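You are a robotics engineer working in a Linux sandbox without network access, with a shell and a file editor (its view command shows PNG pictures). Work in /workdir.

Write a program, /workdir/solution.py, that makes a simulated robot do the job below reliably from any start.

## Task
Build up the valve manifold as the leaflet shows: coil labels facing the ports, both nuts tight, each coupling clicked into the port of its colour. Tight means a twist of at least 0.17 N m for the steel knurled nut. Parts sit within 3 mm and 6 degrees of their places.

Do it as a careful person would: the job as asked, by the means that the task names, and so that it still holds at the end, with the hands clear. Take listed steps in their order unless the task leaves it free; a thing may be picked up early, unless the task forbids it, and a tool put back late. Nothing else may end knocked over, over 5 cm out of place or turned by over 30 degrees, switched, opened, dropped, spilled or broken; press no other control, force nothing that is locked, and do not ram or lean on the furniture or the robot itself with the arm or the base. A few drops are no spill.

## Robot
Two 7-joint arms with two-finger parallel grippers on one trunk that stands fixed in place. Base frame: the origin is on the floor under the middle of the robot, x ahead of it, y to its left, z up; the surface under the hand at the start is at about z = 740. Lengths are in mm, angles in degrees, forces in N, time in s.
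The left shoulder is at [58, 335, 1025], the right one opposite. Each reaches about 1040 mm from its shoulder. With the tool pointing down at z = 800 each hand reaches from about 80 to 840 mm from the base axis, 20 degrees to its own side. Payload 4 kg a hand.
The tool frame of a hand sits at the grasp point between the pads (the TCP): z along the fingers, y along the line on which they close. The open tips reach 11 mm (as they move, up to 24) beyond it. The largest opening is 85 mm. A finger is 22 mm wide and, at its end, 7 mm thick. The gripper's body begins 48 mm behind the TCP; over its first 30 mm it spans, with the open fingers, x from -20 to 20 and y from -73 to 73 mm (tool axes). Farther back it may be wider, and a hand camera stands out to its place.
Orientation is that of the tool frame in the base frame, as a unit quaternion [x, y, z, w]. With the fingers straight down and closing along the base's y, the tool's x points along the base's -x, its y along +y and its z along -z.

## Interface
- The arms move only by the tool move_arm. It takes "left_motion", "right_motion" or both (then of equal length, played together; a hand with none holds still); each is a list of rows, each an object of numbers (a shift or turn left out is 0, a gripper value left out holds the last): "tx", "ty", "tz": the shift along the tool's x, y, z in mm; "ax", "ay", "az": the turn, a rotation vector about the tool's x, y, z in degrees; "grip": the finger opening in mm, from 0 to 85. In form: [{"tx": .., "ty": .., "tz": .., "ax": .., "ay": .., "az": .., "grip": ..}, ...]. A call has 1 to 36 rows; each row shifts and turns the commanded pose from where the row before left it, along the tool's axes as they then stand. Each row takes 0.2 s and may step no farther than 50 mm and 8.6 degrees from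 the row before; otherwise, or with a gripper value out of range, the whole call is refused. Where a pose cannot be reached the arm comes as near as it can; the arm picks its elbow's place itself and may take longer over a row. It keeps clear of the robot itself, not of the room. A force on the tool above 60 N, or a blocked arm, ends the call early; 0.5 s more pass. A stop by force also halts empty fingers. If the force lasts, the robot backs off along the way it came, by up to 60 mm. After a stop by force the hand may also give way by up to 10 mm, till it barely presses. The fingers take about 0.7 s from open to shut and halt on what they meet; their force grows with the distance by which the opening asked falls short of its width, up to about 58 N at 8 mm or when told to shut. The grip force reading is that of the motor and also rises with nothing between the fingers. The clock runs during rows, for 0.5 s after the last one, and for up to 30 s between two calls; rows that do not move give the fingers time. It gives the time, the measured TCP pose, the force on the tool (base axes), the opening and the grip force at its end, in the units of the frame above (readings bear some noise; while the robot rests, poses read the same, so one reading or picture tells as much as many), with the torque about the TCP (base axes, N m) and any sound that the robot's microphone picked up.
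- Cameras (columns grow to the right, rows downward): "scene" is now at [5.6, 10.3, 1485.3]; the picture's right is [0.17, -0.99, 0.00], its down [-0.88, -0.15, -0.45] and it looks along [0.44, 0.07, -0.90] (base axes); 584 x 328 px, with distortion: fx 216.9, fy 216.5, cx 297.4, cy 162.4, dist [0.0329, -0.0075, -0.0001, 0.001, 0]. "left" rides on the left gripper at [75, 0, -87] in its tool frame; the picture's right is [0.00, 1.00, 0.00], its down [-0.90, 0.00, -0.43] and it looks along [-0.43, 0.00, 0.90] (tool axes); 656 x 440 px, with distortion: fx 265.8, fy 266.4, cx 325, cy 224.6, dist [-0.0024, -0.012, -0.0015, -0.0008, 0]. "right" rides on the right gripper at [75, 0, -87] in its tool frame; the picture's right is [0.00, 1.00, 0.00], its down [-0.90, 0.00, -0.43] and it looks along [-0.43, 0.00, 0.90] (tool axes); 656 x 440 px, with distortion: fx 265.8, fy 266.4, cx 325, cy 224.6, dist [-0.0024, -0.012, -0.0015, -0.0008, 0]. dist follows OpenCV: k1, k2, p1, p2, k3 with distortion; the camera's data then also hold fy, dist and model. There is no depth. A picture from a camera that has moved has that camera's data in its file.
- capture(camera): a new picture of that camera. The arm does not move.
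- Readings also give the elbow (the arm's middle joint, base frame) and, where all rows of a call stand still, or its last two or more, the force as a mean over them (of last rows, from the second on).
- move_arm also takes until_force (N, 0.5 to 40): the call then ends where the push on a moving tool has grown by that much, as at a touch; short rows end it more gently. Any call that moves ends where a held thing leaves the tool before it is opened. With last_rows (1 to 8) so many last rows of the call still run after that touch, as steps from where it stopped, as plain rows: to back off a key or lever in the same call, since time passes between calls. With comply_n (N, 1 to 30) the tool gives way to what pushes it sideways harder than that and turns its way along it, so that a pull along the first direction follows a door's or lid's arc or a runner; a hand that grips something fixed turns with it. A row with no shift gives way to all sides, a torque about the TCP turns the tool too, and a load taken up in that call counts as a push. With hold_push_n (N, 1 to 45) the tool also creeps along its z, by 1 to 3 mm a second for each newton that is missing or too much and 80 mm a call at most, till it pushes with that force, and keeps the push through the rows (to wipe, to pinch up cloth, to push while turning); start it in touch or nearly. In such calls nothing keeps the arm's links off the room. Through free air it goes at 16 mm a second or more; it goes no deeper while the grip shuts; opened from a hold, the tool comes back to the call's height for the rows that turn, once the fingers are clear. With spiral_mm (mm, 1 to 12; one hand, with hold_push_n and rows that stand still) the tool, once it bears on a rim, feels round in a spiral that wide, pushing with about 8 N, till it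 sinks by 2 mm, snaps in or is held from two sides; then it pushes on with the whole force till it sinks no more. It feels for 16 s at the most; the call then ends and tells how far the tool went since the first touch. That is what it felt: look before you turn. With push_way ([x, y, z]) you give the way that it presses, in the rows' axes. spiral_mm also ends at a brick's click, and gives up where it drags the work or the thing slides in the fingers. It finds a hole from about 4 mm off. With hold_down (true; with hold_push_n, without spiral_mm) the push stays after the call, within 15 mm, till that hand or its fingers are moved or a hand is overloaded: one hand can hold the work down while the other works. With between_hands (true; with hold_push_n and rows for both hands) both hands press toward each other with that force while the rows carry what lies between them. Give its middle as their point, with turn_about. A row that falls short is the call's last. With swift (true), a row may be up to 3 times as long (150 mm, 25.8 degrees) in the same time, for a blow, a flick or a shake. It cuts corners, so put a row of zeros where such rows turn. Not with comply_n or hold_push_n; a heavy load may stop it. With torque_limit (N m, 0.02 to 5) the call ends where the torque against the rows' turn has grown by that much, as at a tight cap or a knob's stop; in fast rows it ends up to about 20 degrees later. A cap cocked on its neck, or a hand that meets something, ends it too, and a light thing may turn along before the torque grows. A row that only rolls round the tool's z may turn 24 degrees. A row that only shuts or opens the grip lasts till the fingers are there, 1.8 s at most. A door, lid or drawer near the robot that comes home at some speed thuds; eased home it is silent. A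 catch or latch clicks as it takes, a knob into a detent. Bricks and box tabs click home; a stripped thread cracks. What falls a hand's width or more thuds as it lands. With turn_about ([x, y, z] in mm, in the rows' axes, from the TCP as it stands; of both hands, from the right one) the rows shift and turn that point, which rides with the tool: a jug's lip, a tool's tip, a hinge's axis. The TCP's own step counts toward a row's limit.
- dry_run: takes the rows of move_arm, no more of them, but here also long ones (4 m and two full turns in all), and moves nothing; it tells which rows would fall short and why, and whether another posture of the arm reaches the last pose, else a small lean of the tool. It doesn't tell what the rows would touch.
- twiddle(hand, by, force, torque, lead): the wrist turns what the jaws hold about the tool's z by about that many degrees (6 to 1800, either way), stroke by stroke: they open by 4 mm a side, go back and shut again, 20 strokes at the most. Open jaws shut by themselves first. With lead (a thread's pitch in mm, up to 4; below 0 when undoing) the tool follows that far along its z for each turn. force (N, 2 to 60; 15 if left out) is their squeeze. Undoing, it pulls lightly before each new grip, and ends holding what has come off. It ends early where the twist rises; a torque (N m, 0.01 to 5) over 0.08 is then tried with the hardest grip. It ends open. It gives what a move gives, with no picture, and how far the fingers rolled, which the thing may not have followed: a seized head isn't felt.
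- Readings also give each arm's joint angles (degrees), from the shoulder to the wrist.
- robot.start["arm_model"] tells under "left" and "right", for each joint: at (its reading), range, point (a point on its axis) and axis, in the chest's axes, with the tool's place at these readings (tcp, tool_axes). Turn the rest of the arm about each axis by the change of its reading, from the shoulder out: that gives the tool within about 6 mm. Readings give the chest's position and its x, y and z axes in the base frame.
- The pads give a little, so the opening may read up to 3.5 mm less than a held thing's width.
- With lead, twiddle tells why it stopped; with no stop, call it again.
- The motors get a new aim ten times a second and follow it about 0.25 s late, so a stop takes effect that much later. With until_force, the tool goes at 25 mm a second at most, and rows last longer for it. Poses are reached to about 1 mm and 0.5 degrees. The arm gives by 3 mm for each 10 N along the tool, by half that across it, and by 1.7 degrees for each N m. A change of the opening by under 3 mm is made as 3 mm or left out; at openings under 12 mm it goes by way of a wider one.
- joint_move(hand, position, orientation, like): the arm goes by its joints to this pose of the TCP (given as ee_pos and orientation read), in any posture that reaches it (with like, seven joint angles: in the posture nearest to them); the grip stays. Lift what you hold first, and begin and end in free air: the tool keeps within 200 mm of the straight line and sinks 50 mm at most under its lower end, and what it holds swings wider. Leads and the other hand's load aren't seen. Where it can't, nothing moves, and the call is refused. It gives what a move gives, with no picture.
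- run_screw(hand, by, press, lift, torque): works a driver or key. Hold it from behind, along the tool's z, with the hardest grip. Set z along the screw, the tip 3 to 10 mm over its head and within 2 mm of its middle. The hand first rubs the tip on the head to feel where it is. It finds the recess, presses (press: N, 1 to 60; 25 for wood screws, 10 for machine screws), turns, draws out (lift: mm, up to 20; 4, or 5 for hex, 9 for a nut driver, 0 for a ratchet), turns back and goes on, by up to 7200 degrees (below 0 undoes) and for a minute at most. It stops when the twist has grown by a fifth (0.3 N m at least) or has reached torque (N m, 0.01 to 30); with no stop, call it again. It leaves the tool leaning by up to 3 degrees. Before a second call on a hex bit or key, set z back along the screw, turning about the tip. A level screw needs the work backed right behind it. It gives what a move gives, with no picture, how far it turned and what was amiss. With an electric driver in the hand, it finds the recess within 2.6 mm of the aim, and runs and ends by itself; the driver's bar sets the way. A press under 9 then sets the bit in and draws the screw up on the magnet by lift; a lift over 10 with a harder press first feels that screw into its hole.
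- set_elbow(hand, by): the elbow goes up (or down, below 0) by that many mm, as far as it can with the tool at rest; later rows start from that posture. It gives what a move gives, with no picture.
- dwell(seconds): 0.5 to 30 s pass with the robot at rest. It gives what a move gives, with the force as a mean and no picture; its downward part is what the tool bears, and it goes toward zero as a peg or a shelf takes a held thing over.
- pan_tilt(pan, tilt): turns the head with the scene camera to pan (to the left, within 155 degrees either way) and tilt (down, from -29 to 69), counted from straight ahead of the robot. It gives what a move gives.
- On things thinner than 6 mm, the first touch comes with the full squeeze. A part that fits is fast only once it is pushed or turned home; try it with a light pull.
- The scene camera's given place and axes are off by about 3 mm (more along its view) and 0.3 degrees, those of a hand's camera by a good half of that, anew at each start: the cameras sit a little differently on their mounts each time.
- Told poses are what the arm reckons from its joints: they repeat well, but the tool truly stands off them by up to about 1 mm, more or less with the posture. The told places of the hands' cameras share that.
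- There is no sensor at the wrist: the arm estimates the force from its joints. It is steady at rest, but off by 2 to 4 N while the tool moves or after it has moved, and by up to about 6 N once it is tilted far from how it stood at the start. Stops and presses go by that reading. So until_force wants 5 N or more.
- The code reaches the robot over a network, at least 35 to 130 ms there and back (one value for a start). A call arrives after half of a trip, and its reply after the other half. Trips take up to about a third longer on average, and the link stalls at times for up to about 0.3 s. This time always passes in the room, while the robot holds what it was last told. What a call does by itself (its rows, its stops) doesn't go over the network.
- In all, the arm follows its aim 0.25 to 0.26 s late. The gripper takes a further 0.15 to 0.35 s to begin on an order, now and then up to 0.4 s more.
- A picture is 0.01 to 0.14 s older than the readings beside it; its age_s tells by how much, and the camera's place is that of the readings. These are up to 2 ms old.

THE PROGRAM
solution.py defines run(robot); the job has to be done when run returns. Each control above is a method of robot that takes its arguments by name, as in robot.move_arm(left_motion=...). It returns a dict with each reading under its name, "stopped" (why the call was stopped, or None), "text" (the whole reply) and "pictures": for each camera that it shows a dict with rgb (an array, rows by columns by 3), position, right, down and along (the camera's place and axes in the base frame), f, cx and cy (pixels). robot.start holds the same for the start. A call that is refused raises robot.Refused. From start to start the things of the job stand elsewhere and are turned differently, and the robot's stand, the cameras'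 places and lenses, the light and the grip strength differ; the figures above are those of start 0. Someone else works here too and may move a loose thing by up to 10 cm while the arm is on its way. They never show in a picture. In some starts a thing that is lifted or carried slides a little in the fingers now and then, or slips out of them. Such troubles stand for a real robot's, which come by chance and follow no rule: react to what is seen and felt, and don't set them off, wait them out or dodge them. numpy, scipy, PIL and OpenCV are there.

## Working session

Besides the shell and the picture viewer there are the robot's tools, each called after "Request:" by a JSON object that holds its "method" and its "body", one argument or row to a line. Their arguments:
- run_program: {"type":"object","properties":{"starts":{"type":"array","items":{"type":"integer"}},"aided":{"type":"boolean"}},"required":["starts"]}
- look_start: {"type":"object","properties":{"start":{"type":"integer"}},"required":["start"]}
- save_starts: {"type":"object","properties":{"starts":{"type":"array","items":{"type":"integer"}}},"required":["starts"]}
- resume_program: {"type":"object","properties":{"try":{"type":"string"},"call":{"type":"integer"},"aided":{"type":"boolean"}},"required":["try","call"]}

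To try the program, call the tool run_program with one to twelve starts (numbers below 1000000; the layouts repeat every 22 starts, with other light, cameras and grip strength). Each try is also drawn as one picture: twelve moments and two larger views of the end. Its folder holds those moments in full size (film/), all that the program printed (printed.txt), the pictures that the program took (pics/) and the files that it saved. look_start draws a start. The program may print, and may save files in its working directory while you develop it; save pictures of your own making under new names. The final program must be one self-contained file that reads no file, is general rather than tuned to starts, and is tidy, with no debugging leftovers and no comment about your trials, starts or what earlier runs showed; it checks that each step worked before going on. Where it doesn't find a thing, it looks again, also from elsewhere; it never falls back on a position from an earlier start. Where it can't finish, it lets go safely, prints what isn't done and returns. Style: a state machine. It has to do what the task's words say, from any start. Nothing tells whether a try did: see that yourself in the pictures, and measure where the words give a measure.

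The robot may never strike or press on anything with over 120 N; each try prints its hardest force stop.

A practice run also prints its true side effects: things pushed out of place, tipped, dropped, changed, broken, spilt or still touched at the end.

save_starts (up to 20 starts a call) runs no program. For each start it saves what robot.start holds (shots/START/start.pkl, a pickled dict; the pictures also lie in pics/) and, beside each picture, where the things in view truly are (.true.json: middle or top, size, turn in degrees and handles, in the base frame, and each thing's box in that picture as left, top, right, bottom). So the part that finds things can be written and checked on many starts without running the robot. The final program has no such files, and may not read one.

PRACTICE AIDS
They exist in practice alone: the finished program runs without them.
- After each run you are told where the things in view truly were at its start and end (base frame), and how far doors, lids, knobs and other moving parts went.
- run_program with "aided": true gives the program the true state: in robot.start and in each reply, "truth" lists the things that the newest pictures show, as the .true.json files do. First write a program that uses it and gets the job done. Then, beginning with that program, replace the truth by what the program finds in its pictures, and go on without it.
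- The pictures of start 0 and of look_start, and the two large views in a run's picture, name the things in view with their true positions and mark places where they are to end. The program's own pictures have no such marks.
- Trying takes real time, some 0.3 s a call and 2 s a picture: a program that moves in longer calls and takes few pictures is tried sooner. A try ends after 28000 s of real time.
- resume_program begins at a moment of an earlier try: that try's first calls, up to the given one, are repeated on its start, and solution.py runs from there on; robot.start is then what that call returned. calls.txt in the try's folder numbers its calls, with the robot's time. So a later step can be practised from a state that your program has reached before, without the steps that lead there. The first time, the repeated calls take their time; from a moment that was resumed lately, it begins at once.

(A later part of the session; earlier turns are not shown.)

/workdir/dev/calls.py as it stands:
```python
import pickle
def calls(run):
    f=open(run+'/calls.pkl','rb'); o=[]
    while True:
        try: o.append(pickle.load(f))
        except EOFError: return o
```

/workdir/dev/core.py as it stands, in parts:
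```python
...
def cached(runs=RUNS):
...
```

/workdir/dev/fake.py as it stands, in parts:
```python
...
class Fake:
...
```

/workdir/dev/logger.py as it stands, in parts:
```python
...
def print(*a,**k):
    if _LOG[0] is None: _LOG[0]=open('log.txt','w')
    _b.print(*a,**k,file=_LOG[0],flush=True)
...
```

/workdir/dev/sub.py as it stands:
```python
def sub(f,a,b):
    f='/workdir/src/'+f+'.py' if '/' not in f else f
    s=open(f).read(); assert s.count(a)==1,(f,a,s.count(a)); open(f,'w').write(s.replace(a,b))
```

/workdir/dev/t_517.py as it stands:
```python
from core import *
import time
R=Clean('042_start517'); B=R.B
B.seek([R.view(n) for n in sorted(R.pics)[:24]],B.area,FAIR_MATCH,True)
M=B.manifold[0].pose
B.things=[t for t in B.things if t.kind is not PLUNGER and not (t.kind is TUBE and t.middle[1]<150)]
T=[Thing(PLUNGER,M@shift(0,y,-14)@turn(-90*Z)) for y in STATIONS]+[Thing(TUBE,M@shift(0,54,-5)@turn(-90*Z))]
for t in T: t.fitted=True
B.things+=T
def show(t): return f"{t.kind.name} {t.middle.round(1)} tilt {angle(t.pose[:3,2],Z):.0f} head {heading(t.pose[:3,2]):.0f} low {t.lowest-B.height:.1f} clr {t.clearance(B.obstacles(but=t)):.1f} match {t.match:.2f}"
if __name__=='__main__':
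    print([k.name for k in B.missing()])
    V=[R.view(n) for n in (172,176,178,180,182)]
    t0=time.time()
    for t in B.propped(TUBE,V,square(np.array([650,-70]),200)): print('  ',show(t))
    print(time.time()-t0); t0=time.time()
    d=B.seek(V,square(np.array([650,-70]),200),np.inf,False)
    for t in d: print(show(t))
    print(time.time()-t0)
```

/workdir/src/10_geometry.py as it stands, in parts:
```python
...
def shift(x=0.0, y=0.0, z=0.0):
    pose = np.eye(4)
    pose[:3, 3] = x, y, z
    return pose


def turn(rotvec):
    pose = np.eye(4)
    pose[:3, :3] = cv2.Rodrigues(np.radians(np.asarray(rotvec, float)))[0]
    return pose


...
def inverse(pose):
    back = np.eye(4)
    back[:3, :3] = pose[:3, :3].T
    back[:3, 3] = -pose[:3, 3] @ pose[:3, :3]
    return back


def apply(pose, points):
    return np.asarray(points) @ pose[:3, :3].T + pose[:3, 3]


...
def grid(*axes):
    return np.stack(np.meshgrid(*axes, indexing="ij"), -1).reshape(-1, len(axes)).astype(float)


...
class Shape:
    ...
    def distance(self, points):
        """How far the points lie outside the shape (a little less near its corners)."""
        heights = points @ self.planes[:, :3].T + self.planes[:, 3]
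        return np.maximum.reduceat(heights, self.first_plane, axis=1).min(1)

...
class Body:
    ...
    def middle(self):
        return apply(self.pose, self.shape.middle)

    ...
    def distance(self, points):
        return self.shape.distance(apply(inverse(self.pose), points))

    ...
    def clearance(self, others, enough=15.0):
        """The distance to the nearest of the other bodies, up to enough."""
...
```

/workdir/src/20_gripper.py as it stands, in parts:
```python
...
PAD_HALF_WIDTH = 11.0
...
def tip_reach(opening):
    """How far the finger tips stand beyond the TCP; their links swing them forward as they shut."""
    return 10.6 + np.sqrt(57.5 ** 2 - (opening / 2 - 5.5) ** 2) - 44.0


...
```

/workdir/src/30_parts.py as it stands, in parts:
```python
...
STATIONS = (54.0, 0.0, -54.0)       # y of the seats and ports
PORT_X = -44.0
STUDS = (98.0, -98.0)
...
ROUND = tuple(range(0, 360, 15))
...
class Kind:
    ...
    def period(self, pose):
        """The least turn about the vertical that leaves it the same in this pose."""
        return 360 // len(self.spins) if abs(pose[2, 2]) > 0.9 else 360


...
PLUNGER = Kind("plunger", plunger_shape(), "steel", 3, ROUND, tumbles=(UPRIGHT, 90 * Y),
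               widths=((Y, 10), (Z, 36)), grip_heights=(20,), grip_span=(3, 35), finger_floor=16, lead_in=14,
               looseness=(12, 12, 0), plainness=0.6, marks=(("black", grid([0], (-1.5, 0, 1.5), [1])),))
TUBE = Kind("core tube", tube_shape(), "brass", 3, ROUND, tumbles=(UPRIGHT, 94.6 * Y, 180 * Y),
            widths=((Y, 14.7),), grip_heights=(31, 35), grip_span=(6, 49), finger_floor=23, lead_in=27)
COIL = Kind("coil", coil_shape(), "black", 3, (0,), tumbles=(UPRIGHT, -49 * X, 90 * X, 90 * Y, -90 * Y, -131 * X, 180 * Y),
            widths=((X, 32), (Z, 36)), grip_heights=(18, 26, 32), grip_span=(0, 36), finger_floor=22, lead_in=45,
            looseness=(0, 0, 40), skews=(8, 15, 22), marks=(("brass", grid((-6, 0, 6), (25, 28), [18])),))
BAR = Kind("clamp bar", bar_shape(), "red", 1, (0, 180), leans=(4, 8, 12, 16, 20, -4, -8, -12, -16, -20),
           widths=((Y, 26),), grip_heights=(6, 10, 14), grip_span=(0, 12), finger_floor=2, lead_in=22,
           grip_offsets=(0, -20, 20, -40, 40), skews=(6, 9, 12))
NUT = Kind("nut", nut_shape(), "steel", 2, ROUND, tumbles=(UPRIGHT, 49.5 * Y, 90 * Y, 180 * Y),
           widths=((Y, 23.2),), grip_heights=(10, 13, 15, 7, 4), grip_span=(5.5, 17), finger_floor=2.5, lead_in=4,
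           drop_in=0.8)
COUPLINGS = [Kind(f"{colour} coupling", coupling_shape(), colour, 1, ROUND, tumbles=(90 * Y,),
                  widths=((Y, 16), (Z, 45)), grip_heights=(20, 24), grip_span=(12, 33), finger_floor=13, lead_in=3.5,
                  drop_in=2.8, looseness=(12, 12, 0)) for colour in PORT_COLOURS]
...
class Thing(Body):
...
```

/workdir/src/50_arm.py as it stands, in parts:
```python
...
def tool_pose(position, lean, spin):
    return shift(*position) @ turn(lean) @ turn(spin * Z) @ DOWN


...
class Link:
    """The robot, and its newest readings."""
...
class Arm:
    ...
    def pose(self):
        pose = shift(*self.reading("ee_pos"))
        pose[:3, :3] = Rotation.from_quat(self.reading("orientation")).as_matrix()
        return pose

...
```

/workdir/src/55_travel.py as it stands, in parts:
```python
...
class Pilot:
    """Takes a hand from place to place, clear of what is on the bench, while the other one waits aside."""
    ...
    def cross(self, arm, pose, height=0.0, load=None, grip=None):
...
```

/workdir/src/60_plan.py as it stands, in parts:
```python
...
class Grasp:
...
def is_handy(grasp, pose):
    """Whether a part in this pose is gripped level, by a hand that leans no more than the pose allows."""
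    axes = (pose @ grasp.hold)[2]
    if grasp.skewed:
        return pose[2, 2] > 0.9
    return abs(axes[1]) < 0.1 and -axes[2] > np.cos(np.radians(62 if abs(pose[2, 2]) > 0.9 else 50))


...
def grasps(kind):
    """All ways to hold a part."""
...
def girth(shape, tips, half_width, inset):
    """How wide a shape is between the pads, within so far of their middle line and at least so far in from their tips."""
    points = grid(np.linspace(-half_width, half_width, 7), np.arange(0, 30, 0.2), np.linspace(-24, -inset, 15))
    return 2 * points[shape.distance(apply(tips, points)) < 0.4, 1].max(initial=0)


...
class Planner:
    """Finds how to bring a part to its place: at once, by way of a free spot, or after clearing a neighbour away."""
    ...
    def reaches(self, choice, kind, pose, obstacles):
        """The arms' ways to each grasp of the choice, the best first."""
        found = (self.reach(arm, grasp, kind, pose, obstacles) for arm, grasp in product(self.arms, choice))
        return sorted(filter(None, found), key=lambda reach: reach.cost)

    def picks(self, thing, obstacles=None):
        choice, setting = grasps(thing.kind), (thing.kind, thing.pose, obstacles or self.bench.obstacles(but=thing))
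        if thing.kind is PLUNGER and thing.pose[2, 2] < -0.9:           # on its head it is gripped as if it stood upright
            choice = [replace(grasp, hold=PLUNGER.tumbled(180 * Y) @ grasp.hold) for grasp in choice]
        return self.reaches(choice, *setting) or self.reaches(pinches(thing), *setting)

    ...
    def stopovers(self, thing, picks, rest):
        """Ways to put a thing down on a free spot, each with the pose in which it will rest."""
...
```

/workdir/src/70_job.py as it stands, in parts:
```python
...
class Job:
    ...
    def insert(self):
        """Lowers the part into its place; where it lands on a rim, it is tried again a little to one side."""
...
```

```bash
cd /workdir; python3 dev/lp.py 059_start707 225 330 | cut -c1-1500; cat src/60_plan.py
```

```text
230r(612,-113,876) 232r(451,-148,846) 234r(451,-148,811) 236r(451,-149,786) 241r(360,15,846) 248r(360,15,846) 251r(487,-40,881) 253r(577,-11,881) 255r(631,-89,881) 257r(576,-166,881) 259r(487,-135,881) 262l(465,390,881) 265l(351,391,881) 267l(354,231,881) 269l(469,233,881) 271l(583,234,881) 273l(698,235,882) 275l(777,240,879) 277l(775,388,880) 279l(697,390,882) 281l(581,390,881) 283l(584,77,880) 288l(699,79,881) 290l(779,91,880) 292l(469,77,881) 294l(353,74,880) 297r(346,-548,881) 299r(462,-547,880) 301r(578,-546,881) 304r(693,-545,881) 306r(774,-536,880) 308r(742,-669,868) 310r(659,-682,879) 312r(575,-701,881) 314r(458,-702,881) 316r(341,-702,881) 318r(339,-855,881) 320r(456,-855,881) 322r(547,-829,879) 330l(421,391,881)
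# ---------------------------------------------------------------- choosing grasps

HOVER = 60.0                        # how far above a grasp the hand arrives and leaves


@dataclass(eq=False)
class Grasp:
    hold: np.ndarray                # the tool's pose in the part's frame
    width: float
    cost: float = 0.0
    skewed: bool = False            # the pads meet the part at a slant, so it may tip in them
    play: float = 8.0               # the least by which the fingers open wider than the part

    @cached_property
    def tips(self):
        return self.hold @ shift(z=tip_reach(self.width))


@dataclass(eq=False)
class Reach:
    """A way for an arm to have a part in its grasp at some place."""
    cost: float
    arm: Arm
    grasp: Grasp
    tool: np.ndarray
    joints: np.ndarray
    opening: float


@dataclass(eq=False)
class Transfer:
    cost: float
    thing: Thing
    pick: Reach
    put: Reach
    home: bool                      # to its place on the manifold, or else to a free spot on the bench


def cheapest(options):
    return min(filter(None, options), key=lambda option: option.cost, default=None)


def is_handy(grasp, pose):
    """Whether a part in this pose is gripped level, by a hand that leans no more than the pose allows."""
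    axes = (pose @ grasp.hold)[2]
    if grasp.skewed:
        return pose[2, 2] > 0.9
    return abs(axes[1]) < 0.1 and -axes[2] > np.cos(np.radians(62 if abs(pose[2, 2]) > 0.9 else 50))


def suits(grasp, kind, rest):
    """Whether a part that rests in this way can be so gripped, with the camera off the bench."""
    poses = (rest @ turn(spin * Z) for spin in kind.spins)
    return any(is_handy(grasp, pose) and apply(pose @ grasp.hold, CAMERA_CORNER)[2] > 9.5 for pose in poses)


def grasp_from_above(tip_height, width, play=8.0):
    return Grasp(shift(z=tip_height + tip_reach(width)) @ DOWN, width, play=play)


SQUARING_GRASPS = {PLUNGER: grasp_from_above(22, 10), COIL: grasp_from_above(30, 36, play=16)}
NUT_GRASP = grasp_from_above(6, 23.2)
BARB_GRASP = grasp_from_above(35.5, 7.7)


def level_grasp(kind, closing, approach, width, point, shy):
    """The grasp at a point of a part, as deep as the surfaces that it will rest on allow; None if the pads barely bear on it.

    A shy grasp keeps the camera off them as well, even where that is on the lower side."""
    tips = shift(*point)
    tips[:3, :3] = np.c_[np.cross(closing, approach), closing, approach]
    camera = [CAMERA_CORNER - tip_reach(width) * Z]
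    floors = [(np.eye(4), (PAD_CORNERS, kind.finger_floor)), *product(kind.rests, [(PAD_CORNERS, 1)] + [(camera, 10)] * shy)]
    depths = [(apply(rest @ tips, corners)[:, 2].min() - floor) / -(rest @ tips)[2, 2]
              for rest, (corners, floor) in floors if is_handy(Grasp(tips, width), rest)]
    tips = tips @ shift(z=min(depths + [10]))
    x, _, z = apply(inverse(tips), between(*grid([point[0]], [0], kind.grip_span), 0.5)).T
    bearing = 0.5 * (np.minimum(PAD_HALF_WIDTH - np.abs(x), -z) > (3 if closing[2] else 1.5)).sum()
    if not depths or bearing < 3:
        return None
    return Grasp(tips @ shift(z=-tip_reach(width)), width, max(0, 6 - bearing) + shy)


@lru_cache(maxsize=None)
def grasps(kind):
    """All ways to hold a part."""
    found = []
    choices = (False, True), enumerate(kind.widths), kind.grip_offsets, (1, -1), ROUND
    for shy, (rank, (axis, width)), offset, side, pitch in product(*choices):
        approach = apply(turn(pitch * axis), X if axis[2] else -Z)
        grasp = cheapest(level_grasp(kind, side * axis, approach, width, (offset, 0, height), shy)
                         for height in ([width / 2] if axis[2] else kind.grip_heights))
        twins = np.array([turn(spin * Z) @ grasp.hold for spin in kind.spins if grasp])
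        if grasp and not any(np.abs(twins - other.hold).max((1, 2)).min() < 0.01 for other in found):
            grasp.cost += 2 * rank + (offset / 25) ** 2
            found.append(grasp)
            if rank == pitch == 0:
                found += [skewed_grasp(kind, grasp, sign * skew) for skew in kind.skews for sign in (-1, 1)]
    return found


def skewed_grasp(kind, grasp, skew):
    """A grasp from above, with the hand leaning along the line on which the fingers close.

    On a flat part the lower finger skims the bench, or the upper one would find no hold."""
    slant, top = np.sin(np.radians(abs(skew))), 2 * kind.shape.extent[2]
    height = max(top / 2 - 2, slant * ((grasp.width + grasp.play) / 2 + 7) - 1)
    width = grasp.width * np.sqrt(1 - slant ** 2) + 2 * slant * (top - height)
    hold = shift(z=height - grasp.hold[2, 3]) @ grasp.hold @ turn(skew * X) @ shift(z=-tip_reach(width))
    return Grasp(hold, width, grasp.cost + 2 + abs(skew) / 8, True)


def girth(shape, tips, half_width, inset):
    """How wide a shape is between the pads, within so far of their middle line and at least so far in from their tips."""
    points = grid(np.linspace(-half_width, half_width, 7), np.arange(0, 30, 0.2), np.linspace(-24, -inset, 15))
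    return 2 * points[shape.distance(apply(tips, points)) < 0.4, 1].max(initial=0)


def pinches(thing):
    """Grasps off the middle, with the fingers barely open, by which a thing can be fetched out of a tight spot."""
    kind, up = thing.kind, thing.pose[2, :3]
    for grasp in grasps(kind):
        stances = [turn(spin * Z) @ grasp.tips for spin in kind.spins if is_handy(grasp, thing.pose @ turn(spin * Z))]
        if stances and not grasp.skewed:
            stance = min(stances, key=lambda tips: tips[:3, 2] @ up)
            for side, rise in product(np.linspace(-1, 1, 11), (0, 4.5, 9)):
                tips = shift(*side * kind.shape.reach * np.cross(stance[:3, 1], up) + rise * up) @ stance
                inner, width = girth(kind.shape, tips, 6, 4), girth(kind.shape, tips, PAD_HALF_WIDTH + 1, 0)
                if inner > max(5, width - 0.9):
                    yield Grasp(tips @ shift(z=-tip_reach(width)), width, grasp.cost + 4 + 4 * side ** 2 + rise / 8, play=4)


class Planner:
    """Finds how to bring a part to its place: at once, by way of a free spot, or after clearing a neighbour away."""

    DETOUR = 4.0                    # the cost of putting a part down on the way
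    AMPLE = 16.0                    # room for the hand beyond which more is no better

    def __init__(self, arms, bench):
        self.arms, self.bench = arms, bench
        self.failures = []          # picks with which something went wrong; others are tried first

    def room(self, tool, opening, obstacles):
        """How far the hand stays from each obstacle, and its housing from the bench."""
        hand = Body(gripper_shape(round(opening)), tool)
        housing = apply(tool, hand.shape.skin[hand.shape.skin[:, 2] < -60])[:, 2].min() - self.bench.height - 8
        return np.array([min(housing, self.AMPLE)] + [hand.clearance([body], self.AMPLE) for body in obstacles])

    def reach(self, arm, grasp, kind, pose, obstacles, like=None):
        """The arm's best way to this grasp of a part at the pose, or None; like is a posture to keep near."""
        options, best, floor = [], None, Body(kind.shape, pose).lowest
        for spun in (pose @ turn(spin * Z) for spin in kind.spins):
            if not is_handy(grasp, spun) or apply(spun @ grasp.tips, PAD_CORNERS)[:, 2].min() < floor:
                continue
            tool = spun @ grasp.hold
            strain, joints = arm.kinematics.posture(tool)
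            if strain < MOST_STRAIN:
                strain = max(strain, arm.kinematics.posture(shift(z=HOVER) @ tool)[0])
            if strain < MOST_STRAIN:
                change = norm(joints - (arm.joints if like is None else like))
                cost = strain + change / 500 + (angle(tool[:3, 2], -Z) / 27) ** 2 + grasp.cost
                cost += sum(other.arm is arm and norm(other.grasp.hold - grasp.hold) < 1 for other in self.failures)
                options.append((cost, tool, joints))
        for cost, tool, joints in sorted(options, key=lambda option: option[0]):
            if best and cost > best.cost - 0.1:
                break
            room = self.room(tool, grasp.width + grasp.play, obstacles)
            if room.min() > (grasp.play - 2) / 4 and arm.kinematics.raised(joints, tool, HOVER) is not None:
                opening = grasp.width + grasp.play + (0 if grasp.skewed else max(0, room.min() - 4))
                crowding = 8 * ((1 - room / self.AMPLE) ** 3).sum()
                best = cheapest([best, Reach(cost + crowding, arm, grasp, tool, joints, opening)])
        return best

    def reaches(self, choice, kind, pose, obstacles):
        """The arms' ways to each grasp of the choice, the best first."""
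        found = (self.reach(arm, grasp, kind, pose, obstacles) for arm, grasp in product(self.arms, choice))
        return sorted(filter(None, found), key=lambda reach: reach.cost)

    def picks(self, thing, obstacles=None):
        choice, setting = grasps(thing.kind), (thing.kind, thing.pose, obstacles or self.bench.obstacles(but=thing))
        if thing.kind is PLUNGER and thing.pose[2, 2] < -0.9:           # on its head it is gripped as if it stood upright
            choice = [replace(grasp, hold=PLUNGER.tumbled(180 * Y) @ grasp.hold) for grasp in choice]
        return self.reaches(choice, *setting) or self.reaches(pinches(thing), *setting)

    def transfer(self, thing, pick, pose, home):
        put = self.reach(pick.arm, pick.grasp, thing.kind, pose, self.bench.obstacles(but=thing), pick.joints)
        return put and Transfer(pick.cost + put.cost + self.DETOUR * (not home), thing, pick, put, home)

    def free_spots(self, obstacles, count=5):
        """Places on the bench with room round them, near both arms and off the way in to the ports."""
        spots = grid(np.arange(max(360, self.bench.area[0][0] + 100), 640, 15), np.arange(-450, 260, 15), [self.bench.height])
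        room = np.min([body.distance(spots + 3 * Z) - 60 * (body.shape is BLOCK) for body in obstacles], 0)
        far = np.max([norm((spots - arm.kinematics.shoulder)[:, :2], axis=1) for arm in self.arms], 0)
        merit = np.minimum(room, 90) - np.clip(0.3 * (far - 560), 0, 45)
        for _ in range(count):
            spot = spots[merit.argmax()]
            merit[norm(spots - spot, axis=1) < 70] = -np.inf
            yield spot

    def stopovers(self, thing, picks, rest):
        """Ways to put a thing down on a free spot, each with the pose in which it will rest."""
        kind, obstacles = thing.kind, self.bench.obstacles(but=thing)
        picks = [pick for pick in picks if suits(pick.grasp, kind, rest)][:3]
        for spot, spin in product(self.free_spots(obstacles), range(0, kind.period(rest), 30)):
            pose = shift(*spot) @ turn(spin * Z) @ rest
            if picks and Thing(kind, pose).clearance(obstacles, 20) >= 20:
                leg = cheapest(self.transfer(thing, pick, pose, False) for pick in picks)
                if leg:
                    yield leg, pose

    def relay(self, thing, picks, puts):
        """The best first leg of a way by a free spot, from where the thing can be fitted or else be turned further upright."""
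        kind, obstacles, best = thing.kind, self.bench.obstacles(but=thing), None
        for rank, rest in enumerate(kind.rests):
            sequels = [(put.cost, put.arm, put.grasp, put.joints) for put in puts if suits(put.grasp, kind, rest)][:3]
            sequels += [(30 * rank, arm, grasp, None) for arm, grasp in product(self.arms, grasps(kind))
                        if any(suits(grasp, kind, better) for better in kind.rests[:rank]) and suits(grasp, kind, rest)]
            for (leg, pose), (cost, arm, grasp, like) in product(self.stopovers(thing, picks, rest), sequels):
                cost += leg.cost + rank * self.DETOUR
                if not best or cost < best.cost:
                    pick = self.reach(arm, grasp, kind, pose, obstacles, like)
                    best = cheapest([best, pick and replace(leg, cost=cost + pick.cost)])
        return best

    def set_aside(self, thing, picks=None):
        """A way to put a thing on a free spot, resting as it did."""
        rest = thing.kind.rests[thing.kind.rank(thing.pose)]
        return cheapest(leg for leg, _ in self.stopovers(thing, picks or self.picks(thing), rest))

    def hemmed_in(self, part, loose, taken):
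        """The loose things that will be hard to get at once this part is on the manifold."""
        fixed = [body for body in self.bench.obstacles() if body not in loose]
        for thing in loose:
            if thing is not taken and thing.clearance([part], 90) < 90:
                now, then = (min((pick.cost for pick in self.picks(thing, bodies)), default=np.inf)
                             for bodies in (fixed, fixed + [part]))
                if then > max(now + 1.5, self.DETOUR):
                    yield thing

    def way_home(self, things, place):
        """The best first move toward the place, of any of these like things."""
        kind, picks = things[0].kind, {thing: self.picks(thing) for thing in things}
        true_grasps = [grasp for grasp in grasps(kind) if not grasp.skewed]
        puts = self.reaches(true_grasps, kind, place, [body for body in self.bench.obstacles() if body not in things])
        best = cheapest(self.transfer(thing, pick, place, True) for thing in things for pick in picks[thing]
                        if any((put.arm, put.grasp) == (pick.arm, pick.grasp) for put in puts))
        if puts and (not best or best.cost > puts[0].cost + self.DETOUR + 1):
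            best = cheapest([best] + [self.relay(thing, picks[thing], puts) for thing in things])
        return best

    def next_transfer(self, kind, place):
        """What to move next so that a part of this kind gets to the place, or None. What is loose on the block goes first."""
        loose, part = self.bench.loose(), Thing(kind, place)
        strays = [thing for thing in loose if thing.middle[2] > self.bench.height + BLOCK_HEIGHT + 1]
        things = [thing for thing in strays or loose if thing.kind is kind]
        best = self.way_home(things, place) if things else cheapest(map(self.set_aside, strays))
        if best:
            first = self.hemmed_in(part, loose, best.thing) if best.home else ()
        else:
            nearness = {thing: thing.clearance([other for other in things + strays + [part] if other is not thing], 70)
                        for thing in loose if things or strays}
            first = sorted((thing for thing in nearness if nearness[thing] < 70), key=nearness.get)
        return next(filter(None, map(self.set_aside, first)), best)
```

View /workdir/runs/059_start707/pics/251_right.png

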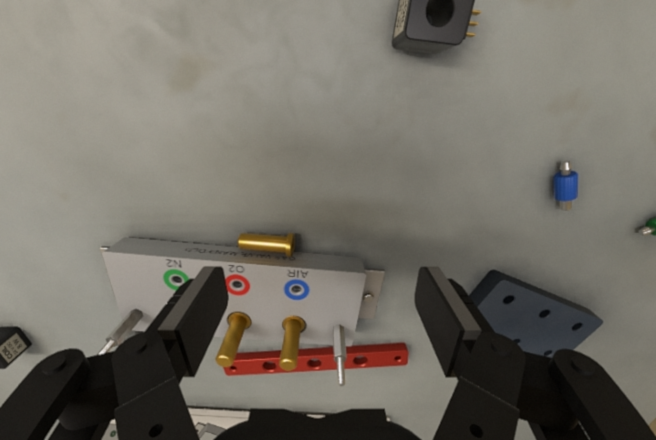

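```bash
cd /workdir && cat dev/t_drop.py; cat dev/st_517.py; cat dev/x4.py | head -20
```

```text
from core import *
exec(open('dev/fake.py').read())
SL=[(PLUNGER,shift(0,y,-14)) for y in STATIONS]+[(TUBE,shift(0,y,-5)) for y in STATIONS]+[(COIL,shift(0,y,0)@turn(-90*Z)) for y in STATIONS]+[(BAR,shift(0,0,36)@turn(90*Z))]+[(NUT,shift(0,y,54)) for y in STUDS]+[(k,shift(PORT_X,y,-3.5)) for k,y in zip(COUPLINGS,(-54,0,54))]
rng=np.random.default_rng(int(sys.argv[2])); T0=time.time()
for run,V,B,th in cached(eval(sys.argv[1])):
    M=B.manifold[0].pose; B.area=M[:2, 3] + (-380, -520), M[:2, 3] + (260, 540)
    L=Link(Fake(run)); arms=[Arm(L,'left'),Arm(L,'right')]; Pilot(arms,B); P=Planner(arms,B)
    for trial in range(int(sys.argv[3])):
        i=rng.integers(15); kind,seat=SL[i]; B.things=[copy(t) for t in th]
        for k,s in SL[:i]:
            t=min([t for t in B.loose() if t.kind is k],key=lambda t:norm(t.middle-M[:3,3])); t.pose=M@s; t.fitted=True
        t=rng.choice([t for t in B.loose() if t.kind is kind]); src=t.middle; B.things.remove(t); r=rng.integers(len(kind.rests))
        for _ in range(500):
            a=rng.random(); p=a*src[:2]+(1-a)*(M@seat)[:2,3]+rng.normal(0,25,2); top=[b for b in B.obstacles() if b.shape in(BLOCK,HOLDER.shape) and b.distance(np.r_[p,B.height+12][None])[0]<-5.5]
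            z=top[0].middle[2]+top[0].shape.extent[2] if top else B.height
            t.pose=shift(*p,z)@turn(rng.random()*360*Z)@kind.rests[r]
            if t.clearance(B.obstacles())>-.1 and B.has_room_for(t): break
        B.things.append(t); o=[]; t0=time.time(); loc=apply(inverse(M),t.middle).round(); hd=heading((inverse(M)@t.pose)[:3,2]); cl=t.clearance([b for b in B.obstacles(t) if b not in top],60)
        for k,s in [x for x in SL[i:] if x[0] is kind]:
            for _ in range(9):
                T=P.next_transfer(k,M@s)
                if not T: break
                o.append(f"{'*' if T.thing is t else T.thing.kind.name[:3]}{'' if T.home else '>'+str(T.thing.kind.rank(T.put.tool@inverse(T.put.grasp.hold)))}")
                T.thing.pose=T.put.tool@inverse(T.put.grasp.hold)
                if T.home: T.thing.fitted=True; break
            if not(T and T.home) or t.fitted: break
        if not t.fitted or len(o)>7: print(run,'ok' if t.fitted else 'FAIL',kind.name,i,'rest',r,'TOP'*len(top),loc,f'h{hd:.0f} cl{cl:.0f} {time.time()-t0:.0f}s',*o,flush=True)
print('done',round(time.time()-T0))
from t_517 import *
L=lambda p:np.round(p,6).tolist()
print('DEV_RESUME=',dict(block=[L(b.pose) for b in B.manifold],leaflet=[L(b.pose) for b in B.leaflet],ports=B.ports,things=[(t.kind.name,L(t.pose),t.fitted) for t in B.things],cams={h:L(c.pose) for h,c in R.cams.items()},aims=None,done=[True]*5,proud=[0]*4,gone=[('core tube',L(shift(655,-70,830)))]))

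def _wrap(cls,name,after):
    f=getattr(cls,name)
    def g(s,*a,**k):
        before=[x.pose.copy() for x in a if isinstance(x,Body)]; t=_time.process_time()
        r=f(s,*a,**k); after(s,r,a,before,_time.process_time()-t); return r
    g.__name__=name; setattr(cls,name,g)
def _f(v): return str(np.round(v,1).tolist()).replace(' ','')
def _t(t): return f'{t.kind.name}{_f(t.middle)}/{angle(t.pose[:3,2],Z):.0f}:{t.match:.2f}'
_wrap(Bench,'seek',lambda s,r,a,b,t:print(' seek',len(a[0]),f'{t:.0f}s','missing',[k.name for k in s.missing()],'doubts',*map(_t,r[:3]),'| last',*map(_t,s.things[-2:])))
_wrap(Bench,'review',lambda s,r,a,b,t:print(' review gone:',*map(_t,r),'| ok:',*[f'{x.kind.name[:4]}:{x.match:.2f}' for x in s.things if not x.fitted and norm(x.middle[:2]-np.mean(a[1],0))<150]))
_wrap(Bench,'pinpoint',lambda s,r,a,b,t:print(' pinpoint',_t(a[0]),'moved',_f(a[0].middle-apply(b[0],a[0].shape.middle))))
_wrap(Bench,'orient',lambda s,r,a,b,t:print(' orient',len(a[1]),_t(a[0]),f'ev {a[0].evidence:.2f}','FLIP'*int(a[0].pose[:3,2]@b[0][:3,2]<0)))
_wrap(Bench,'as_seen',lambda s,r,a,b,t:print(' as_seen',_f(r[:3,3]),_f(r[:3,3]-a[0][:3,3])))
_wrap(Job,'sits',lambda s,r,a,b,t:print(' SITS',r[0],len(a[1]),a[0].kind.name,f'{r[1].match:.2f}',_f((inverse(a[0].place)@r[1].pose)[:3,3]),_f(rotvec(inverse(a[0].place)@r[1].pose))))
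_wrap(Planner,'next_transfer',lambda s,T,a,b,t:print(' plan',f'{t:.0f}s',T and f"{_t(T.thing)} home={T.home} {'SKEW'*T.pick.grasp.skewed} {T.pick.arm.name} w{T.pick.grasp.width:.0f} lean {angle(T.pick.tool[:3,2],-Z):.0f}/{angle(T.put.tool[:3,2],-Z):.0f} cost {T.pick.cost:.1f},{T.put.cost:.1f} to {_f(T.put.tool[:3,3])}"))
_wrap(Arm,'lower',lambda s,r,a,b,t:print(f' lower short {r:.1f} lat',_f((s.pose-a[0])[:2,3])))
_REAL={'n':0}
def _states():
    import inspect
```

```bash
cd /workdir && nproc && cat > dev/t_wall.py <<'E'
# which parts can be fetched when they lie against the block: t_wall.py LAYOUT kindindex
from core import *
exec(open('dev/fake.py').read())
SL=[(PLUNGER,shift(0,y,-14)) for y in STATIONS]+[(TUBE,shift(0,y,-5)) for y in STATIONS]+[(COIL,shift(0,y,0)@turn(-90*Z)) for y in STATIONS]+[(BAR,shift(0,0,36)@turn(90*Z))]+[(NUT,shift(0,y,54)) for y in STUDS]+[(k,shift(PORT_X,y,-3.5)) for k,y in zip(COUPLINGS,(-54,0,54))]
rng=np.random.default_rng(1)
for run,V,B,th in cached([int(sys.argv[1])]):
    M=B.manifold[0].pose; B.area=M[:2, 3] + (-380, -520), M[:2, 3] + (260, 540)
    L=Link(Fake(run)); arms=[Arm(L,'left'),Arm(L,'right')]; Pilot(arms,B); P=Planner(arms,B)
    i=int(sys.argv[2]); kind,seat=SL[i]; B.things=[]
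    for k,s in SL[:i]: t=Thing(k,M@s); t.fitted=True; B.things.append(t)
    base=list(B.things)
    for r,rest in enumerate(kind.rests):
        line=f'{kind.name} rest{r}'
        for side in(-1,1):
            line+=' front ' if side<0 else ' back '
            for h in range(0,kind.period(rest) if kind.period(rest)>20 else 60,15):
                y=rng.uniform(-100,100); x=-22+side*100
                while True:
                    t=Thing(kind,M@shift(x,y,-30)@turn(h*Z)@rest); c=t.clearance(B.manifold[:1],60)
                    if c<0.4: break
                    x-=side*max(c-0.3,0.2)
                B.things=base+[t]; p=P.picks(t)
                line+='-' if not p else 'o' if next(P.stopovers(t,p,rest),None) else '?'
        print(line,flush=True)
E
for i in 2 5 8 11 14; do timeout 550 python3 dev/t_wall.py 3 $i > /tmp/w$i.txt 2>&1 & done; wait; cat /tmp/w{2,5,8,11,14}.txt
```

```text
2
plunger rest0 front oooo back oooo
plunger rest1 front oooo--o--ooooooo--o--ooo back oooo--o--oooooo---o--ooo
core tube rest0 front oooo back oooo
core tube rest1 front ooooo--ooooooooooo--oooo back ooooo---ooooooo-o---oooo
coil rest0 front oooooooooooooooooooooooo back --oooooooo----ooooooooo-
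coil rest1 front oooooooooooooooooooooooo back -ooooooooo-o-o-oooooooo-
nut rest0 front oooo back oo-o
```

```bash
cd /workdir && cat > /tmp/e3.py <<'E'
import sys; sys.path.insert(0,'dev')
from sub import sub
s=open('src/60_plan.py').read()
a=s.index('def girth('); b=s.index('class Planner:')
new='''def girth(shape, tips, half_width, inset):
    """How far a shape reaches toward either pad, within so far of their middle line and at least so far in from their tips."""
    points = grid(np.linspace(-half_width, half_width, 7), np.arange(-30, 30, 0.2), np.linspace(-24, -inset, 15))
    points = points[(np.abs(apply(tips, points) - shape.middle) < shape.extent + 1).all(1)]
    inside = points[shape.distance(apply(tips, points)) < 0.4, 1]
    return np.array([-inside.min(initial=0), inside.max(initial=0)])


def square_stances(thing):
    """For each usual grasp of a thing as it lies, the steepest pose of the finger tips and its cost."""
    for grasp in grasps(thing.kind):
        poses = [turn(spin * Z) @ grasp.tips for spin in thing.kind.spins if is_handy(grasp, thing.pose @ turn(spin * Z))]
        if poses and not grasp.skewed:
            yield min(poses, key=lambda tips: (thing.pose @ tips)[2, 2]), grasp.cost


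def turned_stances(thing):
    """Poses of the finger tips from straight above, all ways round, to take a thing by its ends or corners; and their cost."""
    for spin in ROUND:
        yield inverse(thing.pose) @ tool_pose((*thing.middle[:2], thing.lowest + 1), 0 * Z, spin), 4


def pinches(thing, stances):
    """Grasps near the stances, with the fingers barely open, by which a thing can be fetched out of a tight spot."""
    shape, up = thing.shape, thing.pose[2, :3]
    for (stance, cost), side, rise in product(stances, np.linspace(-1, 1, 11), (0, 4.5, 9)):
        tips = shift(*side * shape.reach * np.cross(stance[:3, 1], up) + rise * up) @ stance
        inner, outer = girth(shape, tips, 6, 4), girth(shape, tips, PAD_HALF_WIDTH + 1, 0)
        if (inner > np.maximum(2.5, outer - 0.45)).all():
            hold = tips @ shift(y=(outer[1] - outer[0]) / 2, z=-tip_reach(outer.sum()))
            yield Grasp(hold, outer.sum(), cost + 4 + 4 * side ** 2 + rise / 8, play=4)


'''
open('src/60_plan.py','w').write(s[:a]+new+s[b:])
sub('60_plan','''        return self.reaches(choice, *setting) or self.reaches(pinches(thing), *setting)
''','''        return (self.reaches(choice, *setting) or self.reaches(pinches(thing, square_stances(thing)), *setting)
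                or self.reaches(pinches(thing, turned_stances(thing)), *setting))
''')
E
python3 /tmp/e3.py
sed -i "s/line+='-' if not p else 'o' if next(P.stopovers(t,p,rest),None) else '?'/line+='-' if not p else 'o' if p[0].grasp.play>4 else 'p' if p[0].grasp.cost<8 else f'[{p[0].grasp.width:.0f}]'/; s/    for r,rest in enumerate(kind.rests):/    for r,rest in list(enumerate(kind.rests))[int(sys.argv[3]):int(sys.argv[4])]:/" dev/t_wall.py
time (for i in 2 5; do timeout 550 python3 dev/t_wall.py 3 $i 1 2 > /tmp/w$i.txt 2>&1 & done; wait); cat /tmp/w{2,5}.txt
```

```text
plunger rest1 front ooop[34][37]p[36][34]ooooooo[34][37]p[37][34]poo back oopp[34][37]p[37][34]ppooppp[34][37]p[36][34]poo
core tube rest1 front ooop[22][53][51]pooooooooop[51][53][22]poo back oooppp[51][53][22]ppooopp[22][53][51][53]oooo
real	1m52.666s
user	3m11.671s
sys	0m23.758s
```

```bash
cd /workdir && python3 - <<'E'
import sys; sys.path.insert(0,'dev')
from sub import sub
sub('60_plan','cost + 4 + 4 * side ** 2 + rise / 8, play=4)','cost + 4 + 4 * side ** 2 + rise / 8 + 3 * (outer - inner).sum(), play=4)')
E
cat dev/t_517.py; grep -n -A32 "^class Clean" dev/core.py; sed -n 212,232p runs/059_start707/calls.txt | awk '{printf "%s:%s:%s ", $1, $2, substr($4,1,4)}'; python3 dev/lp.py 059_start707 190 232
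```

```text
from core import *
import time
R=Clean('042_start517'); B=R.B
B.seek([R.view(n) for n in sorted(R.pics)[:24]],B.area,FAIR_MATCH,True)
M=B.manifold[0].pose
B.things=[t for t in B.things if t.kind is not PLUNGER and not (t.kind is TUBE and t.middle[1]<150)]
T=[Thing(PLUNGER,M@shift(0,y,-14)@turn(-90*Z)) for y in STATIONS]+[Thing(TUBE,M@shift(0,54,-5)@turn(-90*Z))]
for t in T: t.fitted=True
B.things+=T
def show(t): return f"{t.kind.name} {t.middle.round(1)} tilt {angle(t.pose[:3,2],Z):.0f} head {heading(t.pose[:3,2]):.0f} low {t.lowest-B.height:.1f} clr {t.clearance(B.obstacles(but=t)):.1f} match {t.match:.2f}"
if __name__=='__main__':
    print([k.name for k in B.missing()])
    V=[R.view(n) for n in (172,176,178,180,182)]
    t0=time.time()
    for t in B.propped(TUBE,V,square(np.array([650,-70]),200)): print('  ',show(t))
    print(time.time()-t0); t0=time.time()
    d=B.seek(V,square(np.array([650,-70]),200),np.inf,False)
    for t in d: print(show(t))
    print(time.time()-t0)
133:class Clean:
134-    """a clean (unlogged) try, rebuilt from its pictures (needs shots/START): view(n,opening,load), .B bench"""
135-    def __init__(s,run):
136-        s.run='runs/'+run; st=pickle.load(open(f"shots/{run.split('start')[1]}/start.pkl",'rb')); s.start=st
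137-        s.pics={int(os.path.basename(p).split('_')[0]):p for p in glob.glob(s.run+'/pics/*.png') if '/000_' not in p}
138-        s.told={}; s.cams={h:Body(None,MOUNT) for h in('left','right')}
139-        for h in s.cams:
140-            P=shift(*st[h+'_ee_pos']); P[:3,:3]=Rotation.from_quat(st[h+'_orientation']).as_matrix(); s.told[h]=inverse(P)@s.cam(st['pictures'][h])
141-        cache=f'dev/clean_{run}.pkl'; s.B=B=Bench()
142-        if not os.path.exists(cache):
143-            V=[s.view(n) for n in sorted(s.pics)[:24]]
144-            for c in s.cams.values(): calibrate(c,[v for v in V if v.camera is c][:6],85.2)
145-            B.find_manifold(V[:18]); B.find_leaflet(V); pickle.dump(({h:c.pose for h,c in s.cams.items()},B.manifold[0].pose,B.leaflet[0].pose,B.ports),open(cache,'wb'))
146-        cams,M,L,B.ports=pickle.load(open(cache,'rb'))
147-        for h in cams: s.cams[h].pose=cams[h]
148-        B.manifold=[Body(BLOCK,M)]+[Body(STUD,M@shift(y=y)) for y in STUDS]; B.leaflet=[Body(LEAFLET,L)]; B.height=M[2,3]-30; B.wall=M[1,3]+700; B.area=M[:2,3]+(-380,-520),M[:2,3]+(260,540)
149-    def cam(s,p):
150-        C=shift(*p['position']); C[:3,:3]=Rotation.from_matrix(np.array([p['right'],p['down'],p['along']]).T).as_matrix(); return C
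151-    def view(s,n,opening=85.2,load=None):
152-        p=u.load(s.pics[n]); h=s.pics[n][:-4].split('_')[-1]; v=View(p,s.cams[h],s.cam(p)@inverse(s.told[h]),opening,load); v.n=n; return v
153-    def stack(s,nuts=()):
154-        M=s.B.manifold[0].pose
155-        T=[Thing(k,M@shift(0,y,z)@turn(-90*Z)) for k,z in((PLUNGER,-14),(TUBE,-5),(COIL,0)) for y in STATIONS]+[Thing(BAR,M@shift(z=36)@turn(90*Z))]+[Thing(NUT,M@shift(0,y,48)) for y in nuts]
156-        for t in T: t.fitted=True
157-        s.B.things+=T
212:402.2:move 213:402.2:capt 214:415.0:move 215:415.1:capt 216:416.9:move 217:417.0:capt 218:418.8:move 219:418.9:capt 220:420.8:move 221:420.9:capt 222:422.7:move 223:422.8:capt 224:431.4:move 225:435.4:move 226:435.6:capt 227:437.4:move 228:437.5:capt 229:439.6:move 230:439.6:capt 231:441.5:move 232:441.6:capt 193l(567,26,881) 196r(565,-127,882) 198r(477,-97,882) 200r(476,-1,881) 203r(622,-51,881) 205r(520,-14,847) 207r(464,-17,846) 209r(473,-166,847) 211r(528,-163,847) 214r(770,-103,850) 216r(768,-103,815) 218r(769,-103,791) 222r(613,-113,875) 230r(612,-113,876) 232r(451,-148,846)
```

Request:
{"method": "save_starts", "body": {
  "starts": [707]
}}

```text
shots/707: start.pkl, pics/000_scene.true.json, pics/000_right.true.json, pics/000_left.true.json
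```

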